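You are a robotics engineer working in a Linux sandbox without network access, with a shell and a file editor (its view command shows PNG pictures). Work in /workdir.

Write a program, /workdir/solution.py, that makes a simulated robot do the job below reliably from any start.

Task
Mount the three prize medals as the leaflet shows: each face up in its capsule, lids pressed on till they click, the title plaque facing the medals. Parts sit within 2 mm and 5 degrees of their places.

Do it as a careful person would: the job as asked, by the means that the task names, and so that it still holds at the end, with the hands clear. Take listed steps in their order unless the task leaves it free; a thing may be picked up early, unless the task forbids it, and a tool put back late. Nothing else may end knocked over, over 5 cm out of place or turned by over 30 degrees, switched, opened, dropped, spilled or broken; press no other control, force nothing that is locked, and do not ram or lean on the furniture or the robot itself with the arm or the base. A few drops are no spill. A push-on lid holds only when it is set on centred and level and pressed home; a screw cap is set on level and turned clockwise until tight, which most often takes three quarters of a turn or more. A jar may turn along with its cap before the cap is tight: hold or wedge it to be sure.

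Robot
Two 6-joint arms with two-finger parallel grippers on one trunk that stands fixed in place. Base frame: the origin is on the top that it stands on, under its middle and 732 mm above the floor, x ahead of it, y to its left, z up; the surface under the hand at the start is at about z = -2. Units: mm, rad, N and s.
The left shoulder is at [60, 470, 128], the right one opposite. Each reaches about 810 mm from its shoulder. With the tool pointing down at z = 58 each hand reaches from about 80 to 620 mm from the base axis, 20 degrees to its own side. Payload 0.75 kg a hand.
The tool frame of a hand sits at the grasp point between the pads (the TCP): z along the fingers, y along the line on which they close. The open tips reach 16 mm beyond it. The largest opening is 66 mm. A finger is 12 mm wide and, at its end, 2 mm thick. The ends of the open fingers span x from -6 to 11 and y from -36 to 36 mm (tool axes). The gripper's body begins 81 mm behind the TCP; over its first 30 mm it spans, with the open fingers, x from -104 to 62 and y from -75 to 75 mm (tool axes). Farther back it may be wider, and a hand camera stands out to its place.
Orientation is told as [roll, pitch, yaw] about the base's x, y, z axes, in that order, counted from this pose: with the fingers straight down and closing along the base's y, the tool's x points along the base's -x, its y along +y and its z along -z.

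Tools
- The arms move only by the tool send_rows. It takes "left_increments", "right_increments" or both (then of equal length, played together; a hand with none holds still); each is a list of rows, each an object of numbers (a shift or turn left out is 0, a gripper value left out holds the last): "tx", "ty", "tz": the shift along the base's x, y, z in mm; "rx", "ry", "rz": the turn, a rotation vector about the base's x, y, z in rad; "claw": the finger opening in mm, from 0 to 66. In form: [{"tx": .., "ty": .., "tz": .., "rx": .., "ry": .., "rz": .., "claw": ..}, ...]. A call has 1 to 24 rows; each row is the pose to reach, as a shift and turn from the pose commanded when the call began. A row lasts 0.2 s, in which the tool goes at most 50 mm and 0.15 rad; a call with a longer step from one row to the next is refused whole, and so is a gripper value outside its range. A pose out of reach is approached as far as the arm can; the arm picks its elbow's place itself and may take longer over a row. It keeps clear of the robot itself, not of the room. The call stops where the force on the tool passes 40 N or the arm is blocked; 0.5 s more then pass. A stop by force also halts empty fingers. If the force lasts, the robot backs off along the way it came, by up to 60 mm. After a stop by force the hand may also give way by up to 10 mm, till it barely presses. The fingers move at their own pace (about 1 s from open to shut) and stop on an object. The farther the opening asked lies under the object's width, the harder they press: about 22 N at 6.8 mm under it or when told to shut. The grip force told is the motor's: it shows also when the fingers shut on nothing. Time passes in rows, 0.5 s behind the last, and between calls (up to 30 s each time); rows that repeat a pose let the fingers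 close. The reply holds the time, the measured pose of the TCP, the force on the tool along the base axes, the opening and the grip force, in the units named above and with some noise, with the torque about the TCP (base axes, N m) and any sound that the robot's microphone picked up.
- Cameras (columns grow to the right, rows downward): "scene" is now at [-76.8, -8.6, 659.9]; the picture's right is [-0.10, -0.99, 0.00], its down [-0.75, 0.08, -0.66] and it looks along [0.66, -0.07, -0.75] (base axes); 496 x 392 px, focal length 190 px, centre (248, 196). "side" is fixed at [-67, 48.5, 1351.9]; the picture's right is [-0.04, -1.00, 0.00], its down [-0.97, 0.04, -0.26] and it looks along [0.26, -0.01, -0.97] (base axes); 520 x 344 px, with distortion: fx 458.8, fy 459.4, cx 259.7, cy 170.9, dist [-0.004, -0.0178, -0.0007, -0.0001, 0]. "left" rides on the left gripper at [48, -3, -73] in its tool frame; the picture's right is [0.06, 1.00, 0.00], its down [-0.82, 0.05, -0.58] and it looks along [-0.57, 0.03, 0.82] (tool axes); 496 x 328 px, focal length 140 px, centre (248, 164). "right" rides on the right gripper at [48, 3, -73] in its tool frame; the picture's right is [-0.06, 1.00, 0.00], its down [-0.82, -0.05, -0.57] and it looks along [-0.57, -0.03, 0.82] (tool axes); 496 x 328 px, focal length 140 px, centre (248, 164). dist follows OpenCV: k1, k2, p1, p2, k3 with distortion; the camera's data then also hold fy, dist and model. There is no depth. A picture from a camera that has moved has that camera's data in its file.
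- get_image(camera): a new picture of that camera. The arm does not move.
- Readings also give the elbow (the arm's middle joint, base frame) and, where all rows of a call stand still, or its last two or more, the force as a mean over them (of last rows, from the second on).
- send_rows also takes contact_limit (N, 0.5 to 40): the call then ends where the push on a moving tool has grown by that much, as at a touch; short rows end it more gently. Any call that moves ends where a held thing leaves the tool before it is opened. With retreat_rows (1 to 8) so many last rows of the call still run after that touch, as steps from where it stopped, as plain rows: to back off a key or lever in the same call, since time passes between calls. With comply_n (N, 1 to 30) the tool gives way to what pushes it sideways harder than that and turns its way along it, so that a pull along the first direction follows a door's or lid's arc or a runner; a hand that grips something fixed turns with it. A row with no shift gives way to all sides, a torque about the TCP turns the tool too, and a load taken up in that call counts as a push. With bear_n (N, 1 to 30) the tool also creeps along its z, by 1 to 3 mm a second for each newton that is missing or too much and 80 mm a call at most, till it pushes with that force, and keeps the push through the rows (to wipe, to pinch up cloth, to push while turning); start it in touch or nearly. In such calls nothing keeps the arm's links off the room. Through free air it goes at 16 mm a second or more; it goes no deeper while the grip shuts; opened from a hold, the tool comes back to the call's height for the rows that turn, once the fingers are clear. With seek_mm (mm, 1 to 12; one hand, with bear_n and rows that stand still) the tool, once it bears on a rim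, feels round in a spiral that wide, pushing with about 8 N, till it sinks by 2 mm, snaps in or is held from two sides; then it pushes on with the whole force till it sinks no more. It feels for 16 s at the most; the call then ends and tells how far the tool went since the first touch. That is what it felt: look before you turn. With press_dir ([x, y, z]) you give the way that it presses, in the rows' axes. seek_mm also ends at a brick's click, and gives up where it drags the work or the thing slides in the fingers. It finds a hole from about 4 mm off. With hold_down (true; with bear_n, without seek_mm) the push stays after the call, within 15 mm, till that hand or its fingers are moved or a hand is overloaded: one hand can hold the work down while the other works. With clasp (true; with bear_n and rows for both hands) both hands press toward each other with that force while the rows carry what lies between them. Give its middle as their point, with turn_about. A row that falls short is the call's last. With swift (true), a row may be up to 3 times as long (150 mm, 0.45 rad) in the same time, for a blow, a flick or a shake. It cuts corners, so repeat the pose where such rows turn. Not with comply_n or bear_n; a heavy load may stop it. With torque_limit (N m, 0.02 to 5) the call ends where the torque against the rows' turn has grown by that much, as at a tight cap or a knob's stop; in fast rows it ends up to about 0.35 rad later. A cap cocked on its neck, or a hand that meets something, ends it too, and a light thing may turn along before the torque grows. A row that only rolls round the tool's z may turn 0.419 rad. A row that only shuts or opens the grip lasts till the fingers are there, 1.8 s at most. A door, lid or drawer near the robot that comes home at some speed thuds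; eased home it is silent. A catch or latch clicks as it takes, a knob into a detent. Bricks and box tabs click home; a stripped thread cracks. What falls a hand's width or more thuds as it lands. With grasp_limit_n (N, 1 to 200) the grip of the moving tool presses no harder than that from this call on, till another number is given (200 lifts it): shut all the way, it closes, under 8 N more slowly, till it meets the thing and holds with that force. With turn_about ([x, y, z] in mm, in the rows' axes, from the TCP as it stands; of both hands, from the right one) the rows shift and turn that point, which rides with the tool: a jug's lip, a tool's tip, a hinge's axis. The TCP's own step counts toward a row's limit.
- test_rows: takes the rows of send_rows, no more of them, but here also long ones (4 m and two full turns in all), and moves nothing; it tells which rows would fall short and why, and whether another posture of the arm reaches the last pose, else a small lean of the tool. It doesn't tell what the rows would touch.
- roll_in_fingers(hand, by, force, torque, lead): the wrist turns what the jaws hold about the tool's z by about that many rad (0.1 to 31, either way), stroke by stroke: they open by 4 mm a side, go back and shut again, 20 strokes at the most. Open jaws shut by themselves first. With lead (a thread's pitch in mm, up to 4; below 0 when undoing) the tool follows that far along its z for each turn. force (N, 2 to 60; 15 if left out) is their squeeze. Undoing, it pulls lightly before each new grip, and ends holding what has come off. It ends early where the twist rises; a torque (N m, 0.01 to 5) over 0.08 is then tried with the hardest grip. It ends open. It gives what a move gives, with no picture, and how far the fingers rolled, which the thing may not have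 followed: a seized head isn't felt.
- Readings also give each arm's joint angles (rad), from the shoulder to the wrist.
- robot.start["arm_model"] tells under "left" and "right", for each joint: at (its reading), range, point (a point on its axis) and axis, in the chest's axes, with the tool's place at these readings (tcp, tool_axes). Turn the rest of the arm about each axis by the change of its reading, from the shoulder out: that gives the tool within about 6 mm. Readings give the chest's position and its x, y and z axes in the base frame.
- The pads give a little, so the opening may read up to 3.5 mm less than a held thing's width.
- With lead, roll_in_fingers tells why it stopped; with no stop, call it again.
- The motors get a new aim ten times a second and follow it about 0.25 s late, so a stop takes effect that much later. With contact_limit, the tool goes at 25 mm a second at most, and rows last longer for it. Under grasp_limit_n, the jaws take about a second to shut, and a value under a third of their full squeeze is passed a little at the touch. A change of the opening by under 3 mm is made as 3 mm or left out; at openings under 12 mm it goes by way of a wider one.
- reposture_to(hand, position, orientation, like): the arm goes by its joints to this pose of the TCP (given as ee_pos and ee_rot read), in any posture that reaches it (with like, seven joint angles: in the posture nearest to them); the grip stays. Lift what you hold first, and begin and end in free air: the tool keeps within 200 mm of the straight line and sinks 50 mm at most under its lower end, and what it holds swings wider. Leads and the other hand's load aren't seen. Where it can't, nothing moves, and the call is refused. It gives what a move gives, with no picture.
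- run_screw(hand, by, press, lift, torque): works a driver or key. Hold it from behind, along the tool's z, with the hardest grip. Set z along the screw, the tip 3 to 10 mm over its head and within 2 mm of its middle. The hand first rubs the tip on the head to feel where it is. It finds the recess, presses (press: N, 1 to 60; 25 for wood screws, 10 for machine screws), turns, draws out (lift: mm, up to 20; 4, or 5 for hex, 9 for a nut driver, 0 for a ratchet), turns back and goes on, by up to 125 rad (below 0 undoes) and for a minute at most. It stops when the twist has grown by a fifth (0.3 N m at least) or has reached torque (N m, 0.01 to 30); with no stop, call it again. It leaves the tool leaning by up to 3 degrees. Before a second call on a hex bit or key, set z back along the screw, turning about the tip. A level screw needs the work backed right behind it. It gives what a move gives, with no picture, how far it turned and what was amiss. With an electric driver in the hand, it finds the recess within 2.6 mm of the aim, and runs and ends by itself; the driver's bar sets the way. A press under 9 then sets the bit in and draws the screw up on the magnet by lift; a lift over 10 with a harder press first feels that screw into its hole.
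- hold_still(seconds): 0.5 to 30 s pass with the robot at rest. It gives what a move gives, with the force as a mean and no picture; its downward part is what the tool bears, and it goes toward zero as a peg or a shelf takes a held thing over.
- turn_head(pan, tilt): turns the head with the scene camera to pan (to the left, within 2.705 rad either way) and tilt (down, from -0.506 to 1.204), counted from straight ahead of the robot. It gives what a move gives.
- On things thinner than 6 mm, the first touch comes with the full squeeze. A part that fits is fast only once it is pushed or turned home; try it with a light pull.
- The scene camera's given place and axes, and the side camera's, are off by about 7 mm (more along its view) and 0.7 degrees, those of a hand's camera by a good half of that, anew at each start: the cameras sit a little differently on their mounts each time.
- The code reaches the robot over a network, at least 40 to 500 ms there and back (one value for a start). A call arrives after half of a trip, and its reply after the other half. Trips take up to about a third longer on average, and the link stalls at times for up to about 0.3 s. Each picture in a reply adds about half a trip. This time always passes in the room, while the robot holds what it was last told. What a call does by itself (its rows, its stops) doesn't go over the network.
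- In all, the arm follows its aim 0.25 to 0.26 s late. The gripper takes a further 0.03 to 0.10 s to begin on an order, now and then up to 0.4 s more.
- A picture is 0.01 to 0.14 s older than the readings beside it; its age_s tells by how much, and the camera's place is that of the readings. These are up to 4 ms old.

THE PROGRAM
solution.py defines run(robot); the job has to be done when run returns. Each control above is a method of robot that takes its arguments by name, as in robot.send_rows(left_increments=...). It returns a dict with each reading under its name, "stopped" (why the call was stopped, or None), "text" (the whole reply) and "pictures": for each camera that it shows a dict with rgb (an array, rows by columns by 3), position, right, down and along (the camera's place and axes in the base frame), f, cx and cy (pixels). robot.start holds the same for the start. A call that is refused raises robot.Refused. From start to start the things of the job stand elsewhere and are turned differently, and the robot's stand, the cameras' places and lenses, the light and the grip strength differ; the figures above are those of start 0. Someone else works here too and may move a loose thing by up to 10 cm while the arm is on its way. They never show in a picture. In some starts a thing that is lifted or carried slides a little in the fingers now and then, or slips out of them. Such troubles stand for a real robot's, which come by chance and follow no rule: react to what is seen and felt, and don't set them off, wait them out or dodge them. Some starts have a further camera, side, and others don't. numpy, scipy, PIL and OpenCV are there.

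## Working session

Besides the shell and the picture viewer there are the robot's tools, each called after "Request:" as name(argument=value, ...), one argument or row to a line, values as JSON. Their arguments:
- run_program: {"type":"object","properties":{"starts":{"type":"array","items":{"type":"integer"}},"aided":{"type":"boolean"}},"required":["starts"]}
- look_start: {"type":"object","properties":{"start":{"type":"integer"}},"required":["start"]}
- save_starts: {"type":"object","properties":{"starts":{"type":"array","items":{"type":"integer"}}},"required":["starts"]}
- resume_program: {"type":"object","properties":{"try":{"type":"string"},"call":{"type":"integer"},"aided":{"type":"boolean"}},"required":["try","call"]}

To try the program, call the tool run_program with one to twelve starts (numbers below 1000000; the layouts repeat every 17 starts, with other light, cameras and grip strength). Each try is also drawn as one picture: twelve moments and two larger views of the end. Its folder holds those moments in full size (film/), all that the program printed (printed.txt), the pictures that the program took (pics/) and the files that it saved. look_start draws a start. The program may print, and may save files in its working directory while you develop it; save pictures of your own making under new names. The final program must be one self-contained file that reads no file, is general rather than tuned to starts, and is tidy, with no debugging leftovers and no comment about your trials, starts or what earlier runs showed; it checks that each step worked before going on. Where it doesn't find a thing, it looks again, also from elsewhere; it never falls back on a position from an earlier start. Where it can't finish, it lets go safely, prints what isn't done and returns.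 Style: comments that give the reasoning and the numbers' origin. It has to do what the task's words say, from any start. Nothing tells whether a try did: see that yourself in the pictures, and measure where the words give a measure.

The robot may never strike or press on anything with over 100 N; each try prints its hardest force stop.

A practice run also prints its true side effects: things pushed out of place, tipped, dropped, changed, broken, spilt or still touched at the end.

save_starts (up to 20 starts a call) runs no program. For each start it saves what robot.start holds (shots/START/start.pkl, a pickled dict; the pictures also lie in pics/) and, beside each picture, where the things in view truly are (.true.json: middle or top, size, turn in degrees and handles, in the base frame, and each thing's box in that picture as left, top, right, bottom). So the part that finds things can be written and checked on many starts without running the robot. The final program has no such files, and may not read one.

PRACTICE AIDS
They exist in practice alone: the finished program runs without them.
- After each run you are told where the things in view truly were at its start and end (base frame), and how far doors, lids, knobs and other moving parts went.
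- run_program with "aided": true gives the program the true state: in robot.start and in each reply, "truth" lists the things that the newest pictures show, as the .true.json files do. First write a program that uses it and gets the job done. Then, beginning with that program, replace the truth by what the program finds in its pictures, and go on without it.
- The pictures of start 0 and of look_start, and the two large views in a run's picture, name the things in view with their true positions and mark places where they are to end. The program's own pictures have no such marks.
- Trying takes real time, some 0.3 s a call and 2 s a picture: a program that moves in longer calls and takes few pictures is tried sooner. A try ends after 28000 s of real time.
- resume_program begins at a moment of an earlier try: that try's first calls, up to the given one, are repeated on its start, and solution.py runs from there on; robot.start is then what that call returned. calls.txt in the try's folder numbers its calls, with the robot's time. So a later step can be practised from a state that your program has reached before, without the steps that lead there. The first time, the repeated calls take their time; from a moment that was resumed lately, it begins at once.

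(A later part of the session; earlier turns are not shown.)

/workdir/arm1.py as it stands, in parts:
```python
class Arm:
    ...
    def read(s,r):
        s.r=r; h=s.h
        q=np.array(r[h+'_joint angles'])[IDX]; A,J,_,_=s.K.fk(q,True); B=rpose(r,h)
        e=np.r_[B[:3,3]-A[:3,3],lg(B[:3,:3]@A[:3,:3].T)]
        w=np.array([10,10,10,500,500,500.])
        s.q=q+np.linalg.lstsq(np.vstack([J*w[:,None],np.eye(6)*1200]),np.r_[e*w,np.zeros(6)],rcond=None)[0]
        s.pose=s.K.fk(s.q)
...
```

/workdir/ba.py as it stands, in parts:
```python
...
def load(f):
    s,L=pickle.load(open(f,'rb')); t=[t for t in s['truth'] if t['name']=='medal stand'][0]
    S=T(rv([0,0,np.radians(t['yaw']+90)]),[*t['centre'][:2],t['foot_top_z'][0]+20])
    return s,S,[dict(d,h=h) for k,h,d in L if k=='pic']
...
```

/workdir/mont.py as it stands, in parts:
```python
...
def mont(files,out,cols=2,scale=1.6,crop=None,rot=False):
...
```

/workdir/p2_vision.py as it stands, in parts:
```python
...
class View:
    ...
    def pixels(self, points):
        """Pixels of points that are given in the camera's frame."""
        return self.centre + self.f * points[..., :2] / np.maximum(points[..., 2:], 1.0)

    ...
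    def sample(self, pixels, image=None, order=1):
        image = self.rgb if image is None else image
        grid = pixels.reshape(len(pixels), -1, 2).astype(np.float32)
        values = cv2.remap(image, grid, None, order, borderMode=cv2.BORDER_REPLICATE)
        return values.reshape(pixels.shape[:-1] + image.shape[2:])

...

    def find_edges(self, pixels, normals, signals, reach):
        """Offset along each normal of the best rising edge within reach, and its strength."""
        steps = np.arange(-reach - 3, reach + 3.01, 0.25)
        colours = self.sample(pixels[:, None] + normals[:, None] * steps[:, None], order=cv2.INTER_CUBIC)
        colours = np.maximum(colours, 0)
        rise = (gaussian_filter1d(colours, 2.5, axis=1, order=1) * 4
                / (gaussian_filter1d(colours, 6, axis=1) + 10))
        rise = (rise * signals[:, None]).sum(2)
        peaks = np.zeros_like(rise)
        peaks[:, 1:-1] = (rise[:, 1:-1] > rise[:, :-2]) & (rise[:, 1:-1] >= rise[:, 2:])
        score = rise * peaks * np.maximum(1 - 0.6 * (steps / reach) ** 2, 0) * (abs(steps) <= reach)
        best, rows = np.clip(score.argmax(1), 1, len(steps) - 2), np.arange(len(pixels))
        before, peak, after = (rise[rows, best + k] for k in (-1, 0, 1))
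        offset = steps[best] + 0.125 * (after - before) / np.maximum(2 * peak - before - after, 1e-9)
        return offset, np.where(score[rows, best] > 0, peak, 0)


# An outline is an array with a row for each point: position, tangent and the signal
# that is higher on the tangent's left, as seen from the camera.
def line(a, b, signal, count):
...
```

```bash
cd /workdir && cat dev.py && cat arm1.py && cat ba.py && cat mont.py
```

```text
import pickle,glob,sys
for f in ('p1_geom.py','p2_vision.py'): exec(open(f).read())
from mont import mont
from scipy.optimize import least_squares
np.set_printoptions(precision=2,suppress=True,linewidth=170)
TAB=pickle.load(open('tab.pkl','rb'))
def rpose(r,h): return pose(Rotation.from_euler('xyz',r[h+'_ee_rot']).as_matrix()@DOWN,r[h+'_ee_pos'])
def layout(f): return TAB[int(f.split('start')[1].split('/')[0])%17]
def standpose(T):
    m=np.array([T[k+' prize medal']['centre'] for k in('gold','silver','bronze')]); p=np.array(T['title plaque']['centre'])
    yaw=np.radians(T['title plaque']['yaw']+90); R=turn([0,0,yaw])
    return pose(R,m.mean(0)-R@[110,5/3,11.4])
def draw(view,sets,box=None,k=3):
    im=view.rgb.astype(np.uint8); x0,y0,x1,y1=box or (0,0,496,328)
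    im=cv2.warpAffine(im,np.array([[k,0,(-x0+.5)*k-.5],[0,k,(-y0+.5)*k-.5]],float),(int((x1-x0)*k),int((y1-y0)*k)),flags=cv2.INTER_CUBIC)
    for uv,c in zip(sets,[(255,255,0),(0,255,255),(255,0,255),(255,0,0)]*9):
        for u in uv:
            if abs(u).max()<2e3: cv2.circle(im,tuple(np.round(((u-[x0,y0]+.5)*k-.5)*16).astype(int).tolist()),14,c,-1,cv2.LINE_AA,4)
    return im
class Arm:
    def __init__(s,robot,h,log):
        s.robot=robot; s.h=h; s.K=Kin(robot.start,h); s.log=log; s.read(robot.start)
        s.play=np.array([3.5,12,5,3,3.5,4.5])*1e-3; s.bias=np.zeros(6)
    def sag(s,q):
        A,J,P,W=s.K.fk(q,True); lev=lambda i:np.cross(P[4]-P[i],[0,0,-1])@W[i]
        return np.array([0,35e-6*lev(1),42e-6*lev(2),0,0,0])
    def read(s,r):
        s.r=r; h=s.h
        q=np.array(r[h+'_joint angles'])[IDX]; A,J,_,_=s.K.fk(q,True); B=rpose(r,h)
        e=np.r_[B[:3,3]-A[:3,3],lg(B[:3,:3]@A[:3,:3].T)]
        w=np.array([10,10,10,500,500,500.])
        s.q=q+np.linalg.lstsq(np.vstack([J*w[:,None],np.eye(6)*1200]),np.r_[e*w,np.zeros(6)],rcond=None)[0]
        s.pose=s.K.fk(s.q)
    def sync(s,G):
        q=s.K.ik(G,s.q)
        r=s.robot.reposture_to(hand=s.h,position=list(map(float,G[:3,3])),orientation=list(map(float,Rot.from_matrix(G[:3,:3]@DOWN).as_euler('xyz'))),like=list(map(float,np.insert(q,2,0))))
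        s.read(r); s.qc=q
    def send(s,qs,claw=None,tag='',**k):
        A=s.K.fk(s.qc); rows=[]
        for q in qs:
            G=s.K.fk(q); row=dict(zip(('tx','ty','tz','rx','ry','rz'),map(float,np.r_[G[:3,3]-A[:3,3],lg(G[:3,:3]@A[:3,:3].T)])))
            if claw is not None: row['claw']=claw
            rows.append(row)
        q0=s.q.copy()
        r=s.robot.send_rows(**{s.h+'_increments':rows},**k); s.read(r); s.qc=qs[-1]
        s.log.append(('move',s.h,dict(q0=q0,q=s.q.copy(),qc=s.qc.copy(),qs=qs,r=r,tag=tag)))
        if r['stopped'] or r['text'].count('\n')>19: print(r['stopped'],r['text'].split('right_elbow')[1][:400])
        return r
    def move(s,G,step=30,claw=None,hold=1):
        A=s.pose; d=G[:3,3]-A[:3,3]; w=lg(G[:3,:3]@A[:3,:3].T)
        n=min(int(max(np.linalg.norm(d)/step,np.linalg.norm(w)/(step*.0035)))+1,23)
        q=s.q.copy(); qs=[]
        for f in np.arange(1,n+1)/n:
            p=q; q=s.K.ik(T(rv(w*f)@A[:3,:3],A[:3,3]+d*f),q)
            qs.append(q-s.sag(q)+np.clip((q-p)/1e-3,-1,1)*s.play)
        return s.send(qs+qs[-1:]*hold,claw)
    def pic(s,tag=''):
        r=s.robot.get_image(camera=s.h); p=r['pictures'][s.h]
        s.log.append(('pic',s.h,dict(tag=tag,p=p,q=s.q.copy(),r=s.r,truth=r.get('truth')))); return p
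import pickle,cv2,sys
from kin import *
from scipy.ndimage import map_coordinates, gaussian_filter1d
from scipy.optimize import least_squares
np.set_printoptions(precision=2,suppress=True,linewidth=170)
def campose(p): return T(Rot.from_matrix(np.array([p['right'],p['down'],p['along']]).T).as_matrix(),p['position'])
def ex(x): return T(rv(x[3:]),x[:3])
def proj(p,C,X):
    Y=(X-C[:3,3])@C[:3,:3]; z=np.maximum(Y[:,2],5)
    return np.c_[p['cx']-.5+p['f']*Y[:,0]/z,p['cy']-.5+p['f']*Y[:,1]/z]
G0=dict(hy=115,x0=-47.4,x1=26.7,sx=-11.3,y0=76.4,y1=0,y2=-78.4,r0=19.9,r1=26.8,r2=23.4,dep=5.4,bz=-20,bx0=-80,bx1=168,by=309)
def model(g,C):
    P=[];D=[];K=[]
    def line(a,b,k,n):
        a=np.array(a,float);b=np.array(b,float);t=(np.arange(n)+.5)/n
        P.append(a+(b-a)*t[:,None]);D.append(np.tile((b-a)/np.linalg.norm(b-a),(n,1)));K.extend([k]*n)
    c=[(g['x0'],-g['hy'],0),(g['x1'],-g['hy'],0),(g['x1'],g['hy'],0),(g['x0'],g['hy'],0)]
    for i in range(4): line(c[i],c[(i+1)%4],i,(16,40)[i%2])
    a=np.arange(40)/40*2*np.pi; u=np.c_[np.cos(a),np.sin(a),0*a]; t=np.c_[np.sin(a),-np.cos(a),0*a]
    for i in range(3):
        X=np.array([g['sx'],g[f'y{i}'],0])+u*g[f'r{i}']
        far=(((X-C[:3,3])*u).sum(1)>0); X[far,2]=-g['dep']
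        P.append(X);D.append(t);K.extend([4+i]*40)
    c=[(g['bx0'],-g['by'],g['bz']),(g['bx1'],-g['by'],g['bz']),(g['bx1'],g['by'],g['bz']),(g['bx0'],g['by'],g['bz'])]
    for i in range(4): line(c[i],c[(i+1)%4],7+i,(20,50)[i%2])
    return np.vstack(P),np.vstack(D),np.array(K)
def free(uv,h):
    u,v=uv.T
    return (u>4)&(u<491)&(v>4)&(v<(128+np.maximum(abs(u-250)-50,0)*.13))|((abs(u-250)<38)&(v<250)&(v>4))
def measure(p,C,g,w):
    X,D,K=model(g,C); uv=proj(p,C,X); t=proj(p,C,X+D*.1)-uv; t/=np.linalg.norm(t,axis=1)[:,None]+1e-9
    n=np.c_[t[:,1],-t[:,0]]  # inward
    s=np.arange(-w-3,w+3.01,.25); pts=uv[:,None]+n[:,None]*s[None,:,None]
    im=p['rgb'].astype(np.float32)
    prof=np.stack([map_coordinates(im[...,c],[pts[...,1],pts[...,0]],order=1,mode='nearest') for c in range(3)],-1)
    l=np.log(prof+8)
    sig=np.where((K<7)[:,None],l[...,2]-(l[...,0]+l[...,1])/2,l[...,1]-l[...,0])
    d=gaussian_filter1d(sig,3,axis=1,order=1)*4
    d[:,:12]=0;d[:,-12:]=0
    j=d.argmax(1); i=np.arange(len(j)); ok=(d[i,j]>.05)&free(uv,0)&(j>12)&(j<len(s)-13)&(((X-C[:3,3])@C[:3,2])>20)
    j=np.clip(j,12,len(s)-13)
    off=s[j]
    # half-way crossing between the colours on both sides
    A=prof[i,j-9];B=prof[i,j+9]; seg=prof[i[:,None],j[:,None]+np.arange(-9,10)]
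    dv=B-A
    f=((seg-A[:,None])*dv[:,None]).sum(2)/((dv*dv).sum(1)[:,None]+1e-6)
    off2=s[j]+(9.5-np.clip(f,0,1).sum(1))*.25
    if w<3: off=off2
    return ok,uv+n*off[:,None],n,K
def res(p,C,g,m):
    ok,tg,n,K=m; return ((proj(p,C,model(g,Cv[0])[0])-tg)*n).sum(1)[ok]
Cv=[None]
def fit(p,C,g,ws=(20,12,6,3,2)):
    for w in ws:
        m=measure(p,C,g,w); Cv[0]=C
        if m[0].sum()<30: return None,None
        r=least_squares(lambda x:np.r_[res(p,C@ex(x),g,m),x[:3]/20,x[3:]/.1],np.zeros(6),loss='soft_l1' if w>3 else 'cauchy',f_scale=w/6,x_scale=[1,1,1,.01,.01,.01])
        C=C@ex(r.x)
    return C,m
def load(f):
    s,L=pickle.load(open(f,'rb')); t=[t for t in s['truth'] if t['name']=='medal stand'][0]
    S=T(rv([0,0,np.radians(t['yaw']+90)]),[*t['centre'][:2],t['foot_top_z'][0]+20])
    return s,S,[dict(d,h=h) for k,h,d in L if k=='pic']
if __name__=='__main__':
    g=dict(G0); V=[]
    for f in('runs/007_start0/log.pkl','runs/007_start3/log.pkl'):
        s,S,P=load(f)
        for d in P:
            d['S']=S; d['C0']=np.linalg.inv(S)@campose(d['p']); d['C']=d['C0']; d['f']=f; V.append(d)
    keys=[k for k in g if k not in('by','y1','bx0')]
    for it in range(12):
        U=[];A=[];b=[]
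        for d in V:
            C,m=fit(d['p'],d['C'],g,(20,12,6,3,2) if it<2 else (3,2))
            if C is None: d['n']=0; continue
            d['C']=C; Cv[0]=C; m=measure(d['p'],C,g,4 if it<1 else 2); r=res(d['p'],C,g,m); d['n']=(abs(r)<.7).sum(); d['rms']=np.median(abs(r))
            if d['n']<80: continue
            Jc=np.array([(res(d['p'],C@ex(np.eye(6)[i]*1e-4),g,m)-r)/1e-4 for i in range(6)]).T
            Jg=np.array([(res(d['p'],C,{**g,k:g[k]+1e-3},m)-r)/1e-3 for k in keys]).T
            w=1/np.sqrt(1+(r/(1.5 if it<2 else .4))**2); Jc*=w[:,None];Jg*=w[:,None]
            Q=np.eye(len(r))-Jc@np.linalg.pinv(Jc); A.append(Q@Jg); b.append(Q@(r*w))
        dx=-np.linalg.lstsq(np.vstack(A),np.concatenate(b),rcond=None)[0]
        for k,x in zip(keys,dx): g[k]+=x
        print({k:round(float(v),2) for k,v in g.items()},len(A),np.median([d.get('rms',9) for d in V]))
    pickle.dump((g,V),open('ba.pkl','wb'))
import sys
from PIL import Image, ImageDraw
def mont(files,out,cols=2,scale=1.6,crop=None,rot=False):
    ims=[Image.open(f).convert('RGB') if isinstance(f,str) else Image.fromarray(f) for f in files]
    if crop: ims=[i.crop(crop) for i in ims]
    if rot: ims=[i.rotate(180) for i in ims]
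    ims=[i.resize((int(i.width*scale),int(i.height*scale)),Image.BICUBIC) for i in ims]
    w=max(i.width for i in ims);h=max(i.height for i in ims)
    W=Image.new('RGB',(w*cols,h*((len(ims)+cols-1)//cols)))
    for k,i in enumerate(ims):
        W.paste(i,(k%cols*w,k//cols*h))
        ImageDraw.Draw(W).text((k%cols*w+3,k//cols*h+3),files[k].split('/')[-1] if isinstance(files[k],str) else str(k),fill=(255,255,0))
    W.save(out)
if __name__=='__main__':
    mont(sys.argv[4:],sys.argv[1],int(sys.argv[2]),float(sys.argv[3]))
```

View /workdir/start0/pics/000_scene.png

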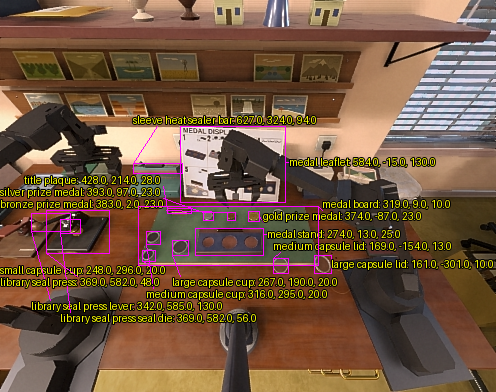

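```bash
cd /workdir && cat solution.py && cat ba2.py && cat em.py | head -80; python3 -c "
import pickle
T=pickle.load(open('tab.pkl','rb'))
for k,v in T[0].items(): print(k,{a:b for a,b in v.items() if a not in('name','box')})
"
```

```text
import numpy as np
from scipy.spatial.transform import Rotation as Rot
DOWN=np.diag([-1.,1,-1])
def rv(w): return Rot.from_rotvec(w).as_matrix()
def lg(R): return Rot.from_matrix(R).as_rotvec()
def T(R,p):
    M=np.eye(4); M[:3,:3]=R; M[:3,3]=p; return M
IDX=[0,1,3,4,5,6]
class Kin:
    def __init__(s,start,h):
        m=start['arm_model'][h]; c=np.array(start['chest position'])
        s.q0=np.array(m['at'])[IDX]; s.pt=np.array(m['point'])[IDX]+c
        a=np.array(m['axis'])[IDX]; s.ax=a/np.linalg.norm(a,axis=1)[:,None]
        s.M=T(Rot.from_matrix(np.array(m['tool_axes']).T).as_matrix(),np.array(m['tcp'])+c)
    def fk(s,q,jac=False):
        A=np.eye(4); P=[];W=[]
        for p,a,d in zip(s.pt,s.ax,q-s.q0):
            P.append(A[:3,:3]@p+A[:3,3]); W.append(A[:3,:3]@a)
            R=rv(a*d); A=A@T(R,p-R@p)
        A=A@s.M
        if not jac: return A
        P=np.array(P);W=np.array(W)
        return A,np.vstack([np.cross(W,A[:3,3]-P).T,W.T]),P,W
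    def ik(s,G,q):
        q=np.array(q,float)
        for i in range(30):
            A,J,_,_=s.fk(q,True)
            e=np.r_[G[:3,3]-A[:3,3],lg(G[:3,:3]@A[:3,:3].T)]
            d=np.linalg.solve(J,e); q+=d*min(1,.3/max(abs(d).max(),1e-9))
            if abs(d).max()<1e-6: break
        return q
def rpose(r,h): return T(Rot.from_euler('xyz',r[h+'_ee_rot']).as_matrix()@DOWN,r[h+'_ee_pos'])
class Arm:
    def __init__(s,robot,h,log):
        s.robot=robot; s.h=h; s.K=Kin(robot.start,h); s.log=log; s.read(robot.start)
        s.play=np.array([3.5,12,5,3,3.5,4.5])*1e-3; s.bias=np.zeros(6)
    def sag(s,q):
        A,J,P,W=s.K.fk(q,True); lev=lambda i:np.cross(P[4]-P[i],[0,0,-1])@W[i]
        return np.array([0,35e-6*lev(1),42e-6*lev(2),0,0,0])
    def read(s,r):
        s.r=r; h=s.h
        q=np.array(r[h+'_joint angles'])[IDX]; A,J,_,_=s.K.fk(q,True); B=rpose(r,h)
        e=np.r_[B[:3,3]-A[:3,3],lg(B[:3,:3]@A[:3,:3].T)]
        w=np.array([10,10,10,500,500,500.])
        s.q=q+np.linalg.lstsq(np.vstack([J*w[:,None],np.eye(6)*1200]),np.r_[e*w,np.zeros(6)],rcond=None)[0]
        s.pose=s.K.fk(s.q)
    def sync(s,G):
        q=s.K.ik(G,s.q)
        r=s.robot.reposture_to(hand=s.h,position=list(map(float,G[:3,3])),orientation=list(map(float,Rot.from_matrix(G[:3,:3]@DOWN).as_euler('xyz'))),like=list(map(float,np.insert(q,2,0))))
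        s.read(r); s.qc=q
    def send(s,qs,claw=None,tag='',**k):
        A=s.K.fk(s.qc); rows=[]
        for q in qs:
            G=s.K.fk(q); row=dict(zip(('tx','ty','tz','rx','ry','rz'),map(float,np.r_[G[:3,3]-A[:3,3],lg(G[:3,:3]@A[:3,:3].T)])))
            if claw is not None: row['claw']=claw
            rows.append(row)
        q0=s.q.copy()
        r=s.robot.send_rows(**{s.h+'_increments':rows},**k); s.read(r); s.qc=qs[-1]
        s.log.append(('move',s.h,dict(q0=q0,q=s.q.copy(),qc=s.qc.copy(),qs=qs,r=r,tag=tag)))
        if r['stopped'] or r['text'].count('\n')>19: print(r['stopped'],r['text'].split('right_elbow')[1][:400])
        return r
    def move(s,G,step=30,claw=None,hold=1):
        A=s.pose; d=G[:3,3]-A[:3,3]; w=lg(G[:3,:3]@A[:3,:3].T)
        n=min(int(max(np.linalg.norm(d)/step,np.linalg.norm(w)/(step*.0035)))+1,23)
        q=s.q.copy(); qs=[]
        for f in np.arange(1,n+1)/n:
            p=q; q=s.K.ik(T(rv(w*f)@A[:3,:3],A[:3,3]+d*f),q)
            qs.append(q-s.sag(q)+np.clip((q-p)/1e-3,-1,1)*s.play)
        return s.send(qs+qs[-1:]*hold,claw)
    def pic(s,tag=''):
        r=s.robot.get_image(camera=s.h); p=r['pictures'][s.h]
        s.log.append(('pic',s.h,dict(tag=tag,p=p,q=s.q.copy(),r=s.r,truth=r.get('truth')))); return p
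import pickle
def run(robot):
    LOG=[]
    A={h:Arm(robot,h,LOG) for h in('left','right')}
    for h,sg in (('right',-1),('left',1)): A[h].sync(T(DOWN,[290,sg*430,240]))
    r=robot.get_image(camera='scene'); LOG.append(('scene',None,r))
    Tr={t['name']:t for t in robot.start['truth']+r['truth']}
    yaw=np.radians(Tr['bronze prize medal']['yaw']+90); R=rv([0,0,yaw])
    c=np.array(Tr['bronze prize medal']['centre'])-R@[110,0,11]
    for h,sg in (('right',-1),('left',1)):
        a=A[h]
        for p,cl in (((150,230,200),66),((60,200,190),45),((-40,200,200),25)):
            a.move(T(R@DOWN,c+R@(np.array(p)*[1,sg,1])),claw=cl,hold=3); a.pic('survey')
        for p,y,pi,cl in (((20,90,100),-.9,0,8),((30,100,90),.3,.2,66)):
            a.move(T(rv([0,0,sg*y])@R@rv([0,pi,0])@DOWN,c+R@(np.array(p)*[1,sg,1])),claw=cl,hold=5); a.pic('stand')
        for n,t in Tr.items():
            p=np.array(t['centre'])
            if ('capsule' in n or 'prize' in n or 'plaque' in n) and (p[1]>c[1]+40)==(sg>0) and np.hypot(p[0]-60,p[1]-sg*470)<560:
                u=p[:2]-[60,sg*470]; r=np.linalg.norm(u); u=np.r_[u/r,0]; Y=rv([0,0,np.arctan2(u[1],u[0])])
                a.move(T(Y@DOWN,p+[0,0,90]+u*min(30,570-r))); a.pic(n)
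                if 'capsule' in n or 'plaque' in n: a.move(T(Y@DOWN,p+[0,0,50]+u*max(0,200-r))); a.pic(n)
                a.move(T(a.pose[:3,:3],a.pose[:3,3]*[1,1,0]+[0,0,110]))
        a.move(T(DOWN,[290,sg*430,240]))
    pickle.dump((robot.start,LOG),open('log.pkl','wb'))
exec(open('dev.py').read())
G=dict(hy=114.4,x0=-46.3,x1=27.3,sx=-10.4,y0=76,y2=-78,r0=19.8,r1=26.7,r2=23.3,fz=14.6,tz=20,bx0=-78.3,bx1=167.3,by=307.2)
def outl(g):
    return lambda eye:np.vstack([rectangle(g['x0'],g['x1'],-g['hy'],g['hy'],g['tz'],BLUE,6),rectangle(g['bx0'],g['bx1'],-g['by'],g['by'],0,GREEN,12)]+
      [circle((g['sx'],y),g[f'r{i}'],g['tz'],g['fz'],eye,-np.array(BLUE)) for i,y in enumerate((g['y0'],0,g['y2']))])
def mk(d):
    v=View(d['p']); v.hide(np.array([[0,165],[215,125],[215,250],[150,328],[0,328]])); v.hide(np.array([[496,165],[285,125],[285,250],[350,328],[496,328]]))
    if d['r'][d['h']+'_gripper_width']<60: v.hide(np.array([[100,170],[250,120],[400,170],[400,328],[100,328]]))
    return v
if __name__=='__main__':
  V=[]
  for f in glob.glob('runs/00[79]*/log.pkl'):
    s,L=pickle.load(open(f,'rb')); S=standpose(layout(f))
    for k,h,d in L:
        if k!='pic': continue
        d=dict(d,h=h,f=f,S=S); v=mk(d); C=inv(S)@v.camera; 
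        for it in range(2):
            F=Fit([v],outl(G),lambda x,v:inv(C@nudge(x)),np.diag([10,10,10,.07,.07,.07])**2,(25,15,8,4,2,2)); C=C@nudge(F.x)
        d.update(C=C,F=(F.hits,F.share,F.covariance)); V.append(d)
  U=[d for d in V if d['F'][0]>120 and d['F'][1]>.6]; print(len(V),len(U))
  g=dict(G); keys=[k for k in g if k not in('y2','sx')]
  for it in range(6):
    A=[];b=[]
    for d in U:
        v=mk(d); C=d['C']; F=Fit([v],outl(g),lambda x,v:inv(C@nudge(x)),np.diag([10,10,10,.07,.07,.07])**2,(2,)); d['C']=C=C@nudge(F.x); d['F']=(F.hits,F.share,F.covariance)
        n=len(keys); v.camera=C; rows=outl(g)(C[:3,3]); px=v.project(rows[:,:3]); ok=v.sees(px)&(apply(inv(C),rows[:,:3])[:,2]>15)
        t=unit(v.project(rows[:,:3]+.1*rows[:,3:6])-px); nn=np.c_[t[:,1],-t[:,0]]
        off,st=v.find_edges(px[ok],nn[ok],rows[ok,6:],2)
        def D(gg,CC):
            r=outl(gg)(C[:3,3])
            if len(r)!=len(rows): return np.zeros(ok.sum())
            return ((v.pixels(apply(inv(CC),r[:,:3]))-px)*nn).sum(1)[ok]*1e4
        Jc=np.array([D(g,C@nudge(e*1e-4)) for e in np.eye(6)]).T; Jg=np.array([D({**g,k:g[k]+1e-4},C) for k in keys]).T
        w=(st>.03)/(1+(off/.6)**2); Jc*=w[:,None]; Jg*=w[:,None]; Q=np.eye(len(w))-Jc@np.linalg.pinv(Jc); A.append(Q@Jg); b.append(Q@(off*w)); d['med']=np.median(abs(off))
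    dx=np.linalg.lstsq(np.vstack(A),np.concatenate(b),rcond=None)[0]
    for k,x in zip(keys,dx): g[k]+=x
  print({k:round(float(v),2) for k,v in g.items()},np.median([d['med'] for d in U]))
  # arm model per run/hand, with a common scale
  MO={}
  for f in sorted({d['f'] for d in U}):
    s=pickle.load(open(f,'rb'))[0]
    for h in('left','right'):
        W=[d for d in U if d['f']==f and d['h']==h]; K=Kinematics(s,h)
        M=inv(rpose(s,h))@View(s['pictures'][h]).camera
        for d in W: d['qp']=K.inverse(View(d['p']).camera@inv(M),d['q']); d['L']=np.linalg.cholesky(inv(d['F'][2]+np.diag([.3,.3,.3,.003,.003,.002])**2)).T
        sig=np.array([.01,.015,.015,.04,.04,.07]+[4,4,8]+[.008]*3+[1,1,2,.008,.02])
        def err(z):
            x=z*sig; o=[]
            for d in W:
                Cp=inv(d['S']@pose(turn([0,0,x[15]]),x[12:15]))@K.forward(d['qp']+x[:6])@M@nudge(x[6:12]); Cm=d['C'].copy(); Cm[:3,3]*=1+x[16]
                E=inv(Cm)@Cp; o.append(d['L']@np.r_[E[:3,3],turn_vector(E[:3,:3])])
            return np.r_[np.ravel(o),z]
        r=least_squares(err,np.zeros(17)); x=r.x*sig; sd=np.sqrt(np.diag(inv(r.jac.T@r.jac)))*sig
        print(f[5:16],h,len(W),'rms %.2f'%r.fun.std(),x[:6]*57.3,x[6:9],'+-',sd[6:9],'scale %.4f+-%.4f'%(x[16],sd[16]))
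        MO[f,h]=(M@nudge(x[6:12]),sd[6:12],M)
  pickle.dump((g,V,MO),open('ba2.pkl','wb'))
from ba import *
g,V=pickle.load(open('ba.pkl','rb'))
for f in sorted({d['f'] for d in V}):
  s=load(f)[0]
  for h in('right','left'):
    K=Kin(s,h); U=[d for d in V if d['f']==f and d['h']==h and d['n']>130 and d['rms']<.3]
    M=np.linalg.inv(rpose(s,h))@campose(s['pictures'][h])
    for d in U:
        d['qp']=K.ik(campose(d['p'])@np.linalg.inv(M),d['q'])
    def pred(x,d,mode):
        q=d['qp']; A,J,P,W=K.fk(q,True)
        r=np.hypot(*(A[:2,3]-P[0,:2]))/500
        dq=x[:6].copy()
        if mode>0:
            lever=lambda i:np.cross(P[4]-P[i],[0,0,-1])@W[i]/500
            dq[1]+=x[16]*lever(1); dq[2]+=x[17]*lever(2)
        if mode>1: dq+=x[18:24]*(q-U[0]['qp'])
        return np.linalg.inv(d['S']@T(rv([0,0,x[15]]),x[12:15]))@K.fk(q+dq)@M@ex(x[6:12])
    def err(x,mode):
        o=[]
        for d in U:
            Cp=pred(x,d,mode); Mi=np.linalg.inv(M); A=d['C']@Mi; B=Cp@Mi
            o.append(np.r_[A[:3,3]-B[:3,3],lg(A[:3,:3]@B[:3,:3].T)*57.3])
        return np.array(o)
    print(f,h,len(U),'raw',err(np.zeros(24),0).mean(0),err(np.zeros(24),0).std(0))
    sig=np.array([.05]*6+[3]*3+[.008]*3+[.5,.5,1,.006]+[.05,.05]+[.03]*6)
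    for mode in(0,1,2):
        r=least_squares(lambda x:np.r_[(err(x*sig,mode)/[.5,.5,.5,.25,.25,.25]).ravel(),x],np.zeros(24)); x=r.x*sig
        print(mode,err(x,mode).std(0),'dq',x[:6]*57.3,'mnt',x[6:9],x[9:12]*57.3,x[16:]*57.3 if mode else '')
    if h=='right': print(err(x,2)[-8:])
small capsule cup {'centre': [248.0, 296.0, 20.0], 'size': [38.0, 38.0, 17.0], 'yaw': -15.0, 'tilt': 0, 'foot_top_z': [12.0, 29.0]}
bronze prize medal {'centre': [383.0, 2.0, 23.0], 'size': [32.0, 32.0, 5.0], 'yaw': -96.0, 'tilt': 0, 'foot_top_z': [21.0, 26.0]}
large capsule cup {'centre': [267.0, 190.0, 20.0], 'size': [52.0, 52.0, 17.0], 'yaw': -96.0, 'tilt': 0, 'foot_top_z': [12.0, 29.0]}
gold prize medal {'centre': [374.0, -87.0, 23.0], 'size': [46.0, 46.0, 5.0], 'yaw': -96.0, 'tilt': 0, 'foot_top_z': [21.0, 26.0]}
medium capsule cup {'centre': [316.0, 295.0, 20.0], 'size': [45.0, 45.0, 17.0], 'yaw': -161.0, 'tilt': 0, 'foot_top_z': [12.0, 29.0]}
silver prize medal {'centre': [393.0, 97.0, 23.0], 'size': [39.0, 39.0, 5.0], 'yaw': -96.0, 'tilt': 0, 'foot_top_z': [21.0, 26.0]}
title plaque {'centre': [428.0, 214.0, 28.0], 'size': [89.0, 4.0, 32.0], 'yaw': -96.0, 'tilt': 0, 'foot_top_z': [12.0, 44.0]}
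large capsule lid {'centre': [161.0, -301.0, 10.0], 'size': [58.0, 58.0, 9.0], 'yaw': -45.0, 'tilt': 16, 'foot_top_z': [-4.0, 23.0]}
medium capsule lid {'centre': [169.0, -154.0, 13.0], 'size': [51.0, 51.0, 9.0], 'yaw': -169.0, 'tilt': 27, 'foot_top_z': [-5.0, 31.0]}
medal stand {'centre': [274.0, 13.0, 25.0], 'size': [236.0, 100.0, 26.0], 'yaw': -96.0, 'tilt': 0, 'foot_top_z': [12.0, 38.0]}
medal board {'centre': [319.0, 9.0, 10.0], 'size': [620.0, 250.0, 24.0], 'yaw': -96.0, 'tilt': 0, 'foot_top_z': [-2.0, 22.0]}
library seal press lever {'centre': [342.0, 585.0, 130.0], 'handles': [[317.0, 587.0, 165.0]], 'moves': 'turns', 'axis': [-0.1, -0.99, 0.0], 'pivot': [399.0, 579.0, 88.0], 'now': -0.0, 'shut_open': [0.0, 26.0]}
library seal press seal die {'centre': [369.0, 582.0, 56.0], 'moves': 'slides', 'axis': [0.0, 0.0, -1.0], 'now': -0.0, 'shut_open': [0.0, 16.0]}
sleeve heat sealer bar {'centre': [627.0, 324.0, 94.0], 'handles': [[629.0, 323.0, 114.0]], 'moves': 'turns', 'axis': [-0.1, -0.99, 0.0], 'pivot': [688.0, 317.0, 64.0], 'now': -0.0, 'shut_open': [0.0, 24.0]}
medal leaflet {'centre': [584.0, -15.0, 130.0], 'size': [420.0, 193.0, 265.0], 'yaw': -100.0, 'tilt': 0, 'foot_top_z': [-2.0, 263.0]}
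library seal press {'centre': [369.0, 582.0, 48.0], 'size': [152.0, 150.0, 100.0], 'yaw': -96.0, 'tilt': 0, 'foot_top_z': [-2.0, 98.0]}
small capsule lid {'centre': [381.0, -193.0, 16.0], 'size': [44.0, 44.0, 9.0], 'yaw': 84.0, 'tilt': 0, 'foot_top_z': [12.0, 21.0]}
postage printer print key {'centre': [531.0, -380.0, 128.0], 'handles': [[531.0, -380.0, 130.0]], 'moves': 'slides', 'axis': [0.0, 0.0, -1.0], 'now': -0.0, 'shut_open': [0.0, 3.0]}
numbering press knob {'centre': [244.0, -562.0, 73.0], 'handles': [[256.0, -563.0, 133.0]], 'moves': 'turns', 'axis': [-0.1, -0.99, 0.0], 'pivot': [310.0, -568.0, 73.0], 'now': -0.0, 'shut_open': [0.0, 18.0]}
postage printer {'centre': [543.0, -381.0, 60.0], 'size': [132.0, 175.0, 125.0], 'yaw': -96.0, 'tilt': 0, 'foot_top_z': [-2.0, 123.0]}
postcard bundle {'centre': [533.0, -597.0, 31.0], 'size': [140.0, 90.0, 22.0], 'yaw': -89.0, 'tilt': 0, 'foot_top_z': [20.0, 42.0]}
numbering press {'centre': [248.0, -562.0, 41.0], 'size': [152.0, 165.0, 86.0], 'yaw': -96.0, 'tilt': 0, 'foot_top_z': [-2.0, 84.0]}
```

```bash
cd /workdir && cat > t.py <<'E'
exec(open('dev.py').read())
s,L=pickle.load(open('runs/009_start1/log.pkl','rb'))
P=[(h,d) for k,h,d in L if k=='pic']
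for i,(h,d) in enumerate(P): print(i,h,d['tag'],d['r'][h+'_ee_pos'],d['r'][h+'_gripper_width'])
mont([P[i][1]['p']['rgb'] for i in (0,3,4,7,8,len(P)-1)],'v/a.png',2,1.7)
E
python3 t.py
```

```text
0 right survey [401.7, -299.6, 201.7] 66.0
1 right survey [314.8, -264.0, 197.9] 45.1
2 right survey [214.8, -261.5, 209.0] 25.0
3 right stand [277.8, -155.9, 103.2] 7.9
4 right stand [288.9, -164.1, 94.6] 65.8
5 right bronze prize medal [388.3, -45.5, 104.4] 65.8
6 right gold prize medal [390.4, -135.5, 106.1] 65.8
7 right small capsule lid [355.4, -213.1, 101.6] 65.8
8 right small capsule lid [333.1, -232.8, 61.5] 65.8
9 right large capsule lid [231.5, -366.3, 100.5] 65.8
10 right large capsule lid [232.2, -366.2, 56.4] 65.8
11 right medium capsule lid [182.1, -214.4, 95.0] 65.8
12 right medium capsule lid [170.9, -237.9, 60.6] 65.8
13 left survey [417.9, 160.5, 202.7] 66.0
14 left survey [329.0, 131.9, 196.5] 45.1
15 left survey [227.9, 135.3, 207.9] 25.0
16 left stand [283.0, 25.6, 102.8] 7.9
17 left stand [295.9, 33.7, 94.0] 65.5
18 left small capsule cup [186.2, 181.0, 98.3] 65.5
19 left small capsule cup [173.6, 208.0, 58.2] 65.5
20 left large capsule cup [351.6, 171.4, 101.3] 65.5
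21 left large capsule cup [332.3, 190.0, 64.6] 65.5
22 left medium capsule cup [275.1, 231.4, 101.8] 65.5
23 left medium capsule cup [255.1, 254.0, 62.3] 65.5
24 left silver prize medal [388.3, 6.1, 104.8] 65.5
25 left title plaque [424.9, 124.6, 110.2] 65.5
26 left title plaque [402.7, 145.2, 70.9] 65.5
```

View /workdir/v/a.png

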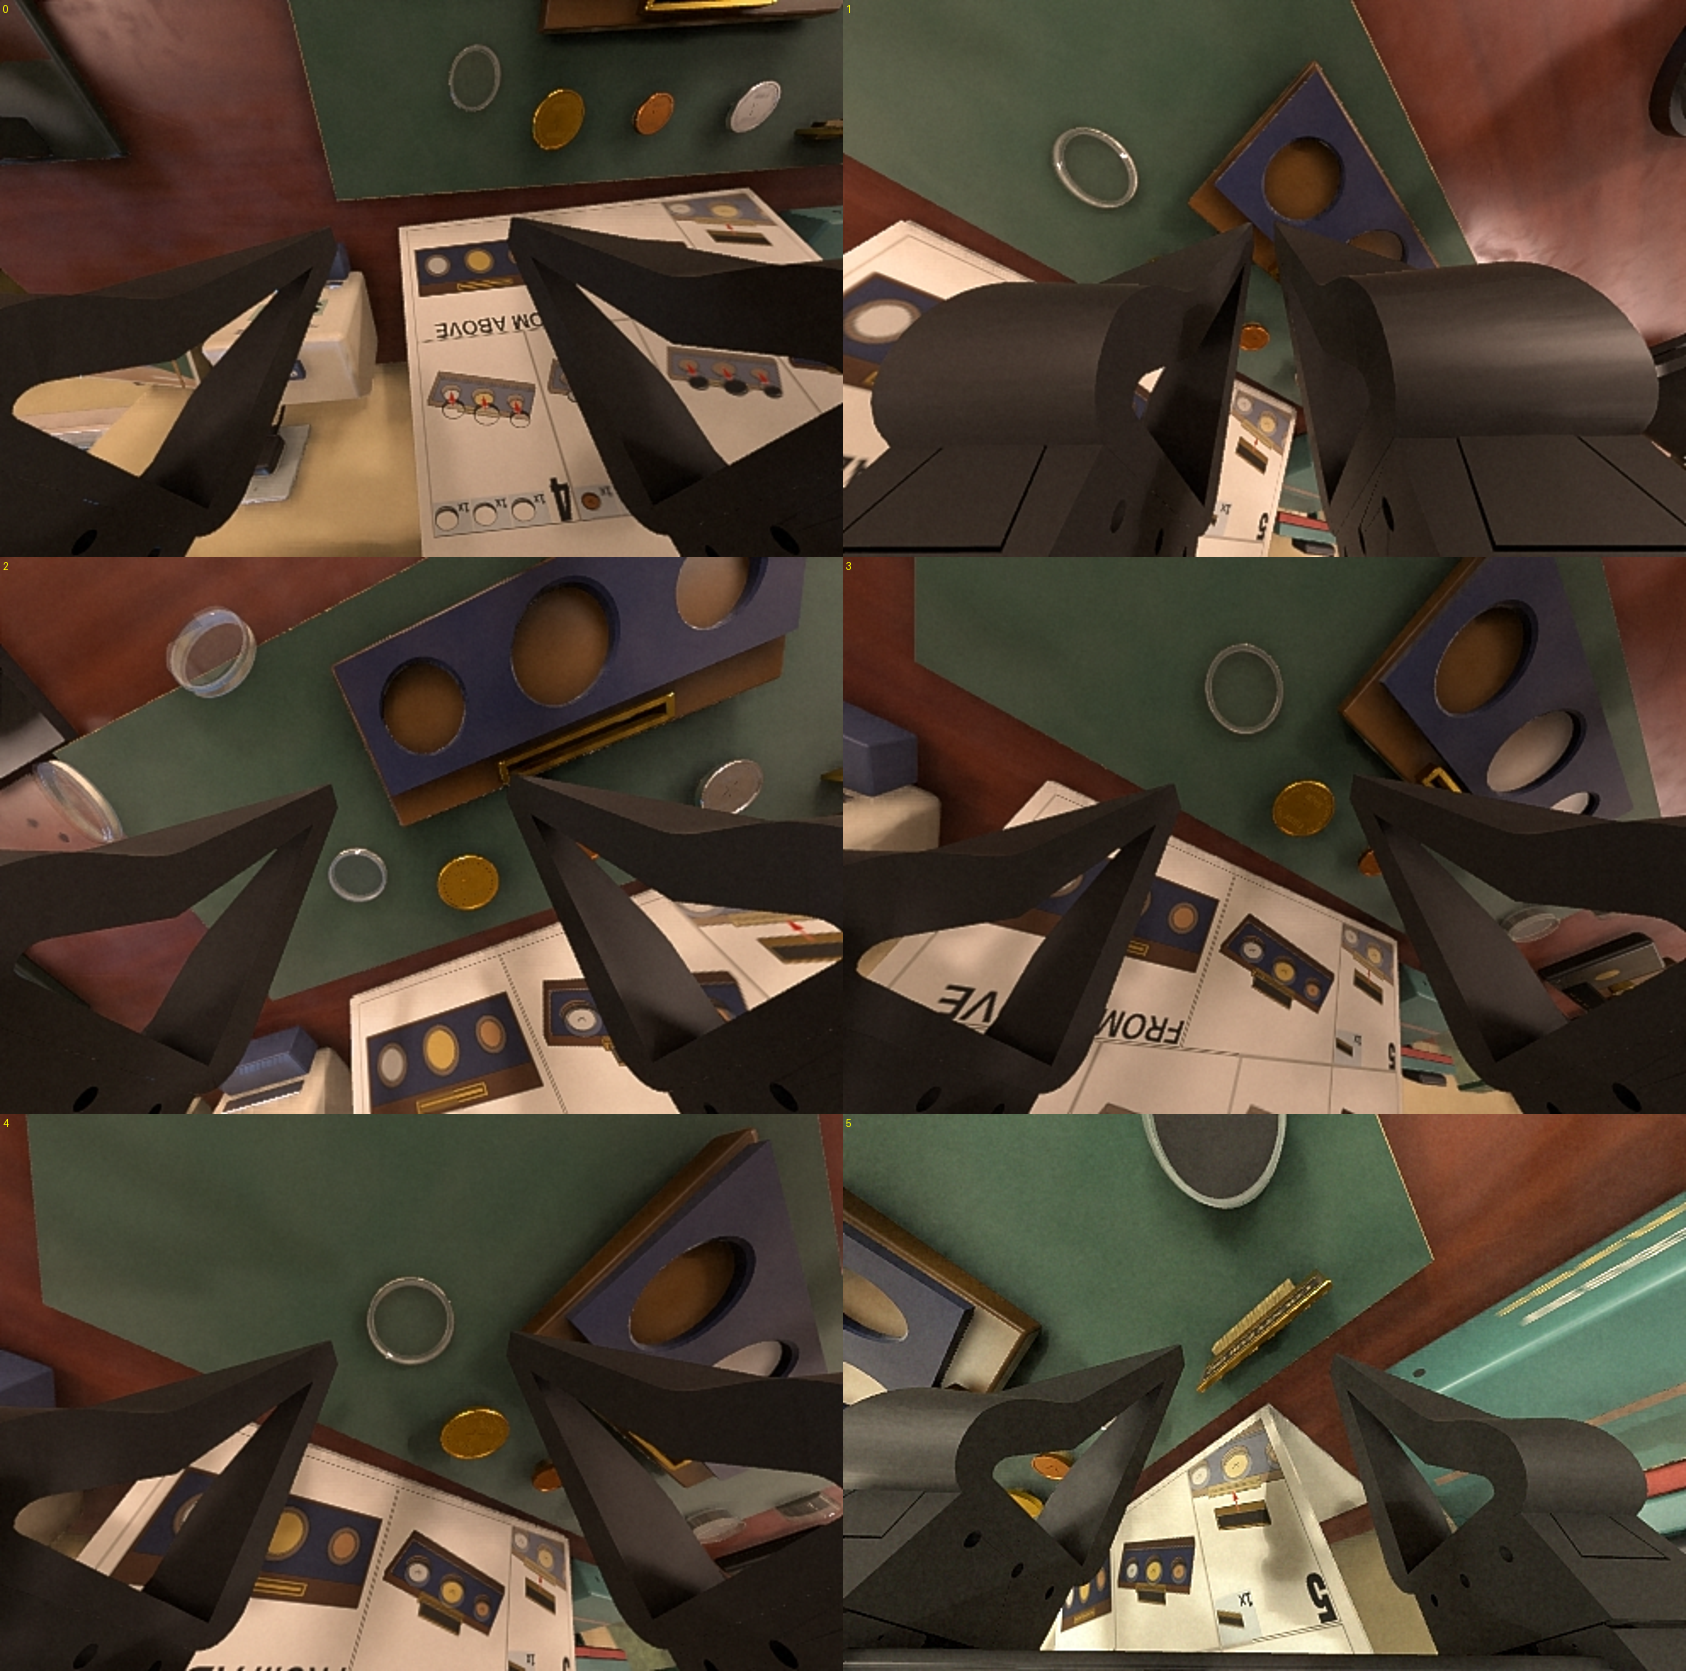

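```bash
cd /workdir && python3 - <<'E'
s=open('p2_vision.py').read()
a=s.index("    def find_edges"); b=s.index("# An outline is an array")
s=s[:a]+'''    def find_edges(self, pixels, normals, signals, reach):
        """Offset along each normal of the best rising edge within reach, and its strength."""
        steps = np.arange(-reach - 3, reach + 3.01, 0.25)
        colours = self.sample(pixels[:, None] + normals[:, None] * steps[:, None], order=cv2.INTER_CUBIC)
        slope = gaussian_filter1d(colours, 2.5, axis=1, order=1) * 4
        rise = (slope / (gaussian_filter1d(np.maximum(colours, 0), 6, axis=1) + 10) * signals[:, None]).sum(2)
        peaks = np.zeros_like(rise)
        peaks[:, 1:-1] = (rise[:, 1:-1] > rise[:, :-2]) & (rise[:, 1:-1] >= rise[:, 2:])
        score = rise * peaks * np.maximum(1 - 0.6 * (steps / reach) ** 2, 0) * (abs(steps) <= reach)
        best, rows = np.clip(score.argmax(1), 8, len(steps) - 9), np.arange(len(pixels))
        # The log signal picks the edge but leans to its darker side. The centre of the
        # plain colour slope within two pixels does not.
        window = best[:, None] + np.arange(-8, 9)
        change = np.maximum((slope[rows[:, None], window] * slope[rows, best][:, None]).sum(2), 0)
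        change = np.maximum(change - CUT * change.max(1, keepdims=True), 0) + 1e-9
        return (steps[window] * change).sum(1) / change.sum(1), np.maximum(score[rows, best], 0)


'''+s[b:]
open('p2_vision.py','w').write(s)
s=open('ba2.py').read().replace("G=dict(","CUT=float(sys.argv[1]) if len(sys.argv)>1 else .3\nG=dict(",1)
open('ba2.py','w').write(s)
E
(python3 ba2.py 0.0 > o1.txt &  python3 ba2.py 0.5 > o2.txt; wait); cat o1.txt o2.txt
```

```text
177 107
{'hy': 114.58, 'x0': -46.29, 'x1': 27.38, 'sx': -10.4, 'y0': 76.0, 'y2': -78.0, 'r0': 19.54, 'r1': 26.49, 'r2': 23.09, 'fz': 17.1, 'tz': 22.03, 'bx0': -79.52, 'bx1': 168.91, 'by': 310.08} 0.20066240845520494
007_start0/ left 15 rms 0.80 [-0.22  0.84 -0.32 -0.83  1.52  3.76] [-1.26 -1.07  4.15] +- [0.42 0.37 0.57] scale 0.0008+-0.0025
007_start0/ right 24 rms 0.78 [-0.34  0.54 -0.38 -0.43  1.79  3.76] [-0.45  0.11 -2.89] +- [0.43 0.29 0.55] scale -0.0008+-0.0016
007_start3/ left 15 rms 0.95 [ 0.24  0.58 -0.14 -2.1   1.42  4.29] [ -0.94  -3.89 -10.33] +- [0.49 0.38 0.6 ] scale -0.0008+-0.0025
007_start3/ right 24 rms 1.02 [ 0.13  0.46 -0.25 -1.64  1.41 -1.96] [  3.12  -1.68 -12.05] +- [0.47 0.37 0.61] scale -0.0031+-0.0017
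009_start1/ left 6 rms 1.31 [-0.02 -0.21  0.22 -0.48 -0.06 -1.87] [ 2.51 -1.78 -6.54] +- [0.58 1.01 1.59] scale 0.0067+-0.0019
009_start1/ right 7 rms 1.77 [-1.7  -0.54  0.22  4.4   0.32 -1.99] [-0.82  2.24  9.54] +- [0.53 1.07 1.71] scale 0.0089+-0.0016
009_start15 left 4 rms 1.60 [-0.13 -0.8  -0.63 -0.15  1.   -0.13] [-4.3  -3.88 12.42] +- [0.96 1.25 2.7 ] scale 0.0124+-0.0030
009_start15 right 4 rms 1.27 [ 0.82 -0.14  0.88 -0.73 -2.58  1.57] [-3.2   0.83 -1.91] +- [0.85 1.15 2.1 ] scale 0.0034+-0.0038
009_start9/ left 4 rms 1.74 [-1.18 -0.43 -1.34  0.14  5.02  1.12] [ 1.48 -6.48  2.18] +- [0.87 1.21 2.59] scale 0.0145+-0.0031
009_start9/ right 4 rms 1.64 [-1.37  0.33 -0.28  1.47  2.32  1.12] [-6.85  5.01 -1.23] +- [1.01 1.22 2.21] scale 0.0115+-0.0040
177 107
{'hy': 114.54, 'x0': -46.39, 'x1': 27.26, 'sx': -10.4, 'y0': 75.98, 'y2': -78.0, 'r0': 19.62, 'r1': 26.59, 'r2': 23.15, 'fz': 17.26, 'tz': 22.45, 'bx0': -79.96, 'bx1': 169.21, 'by': 310.58} 0.20347884309570424
007_start0/ left 15 rms 0.89 [-0.24  0.88 -0.39 -0.82  1.6   3.69] [-1.28 -1.11  4.05] +- [0.42 0.37 0.57] scale 0.0006+-0.0025
007_start0/ right 24 rms 1.23 [-0.38  0.55 -0.44 -0.37  1.8   3.67] [-0.25 -0.11 -2.1 ] +- [0.43 0.3  0.56] scale -0.0019+-0.0016
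007_start3/ left 15 rms 0.77 [ 0.22  0.5  -0.11 -2.08  1.47  4.18] [ -0.98  -4.13 -10.33] +- [0.5  0.38 0.6 ] scale 0.0008+-0.0025
007_start3/ right 24 rms 0.83 [ 0.1   0.42 -0.3  -1.59  1.46 -1.97] [  3.24  -1.33 -12.44] +- [0.47 0.36 0.61] scale -0.0010+-0.0017
009_start1/ left 6 rms 1.06 [ 0.02 -0.07  0.08 -0.46  0.05 -1.81] [ 2.56 -1.48 -7.15] +- [0.58 1.01 1.59] scale 0.0041+-0.0019
009_start1/ right 7 rms 1.37 [-1.61 -0.3   0.2   4.38  0.21 -1.87] [-0.86  2.82  7.99] +- [0.53 1.07 1.69] scale 0.0062+-0.0016
009_start15 left 4 rms 0.78 [-0.1   0.14 -0.4  -0.14  0.66  0.05] [ 0.37 -1.55  4.96] +- [0.97 1.26 2.72] scale 0.0079+-0.0030
009_start15 right 4 rms 1.09 [ 0.81 -0.07  0.87 -0.75 -2.62  1.59] [-3.04  0.89 -2.68] +- [0.85 1.14 2.09] scale 0.0016+-0.0038
009_start9/ left 4 rms 1.33 [-1.1  -0.24 -1.38  0.13  4.92  1.26] [ 1.24 -5.68  1.04] +- [0.87 1.22 2.59] scale 0.0104+-0.0030
009_start9/ right 4 rms 1.11 [-1.32  0.45 -0.48  1.47  2.46  1.25] [-7.08  5.21 -2.18] +- [1.02 1.22 2.22] scale 0.0103+-0.0041
```

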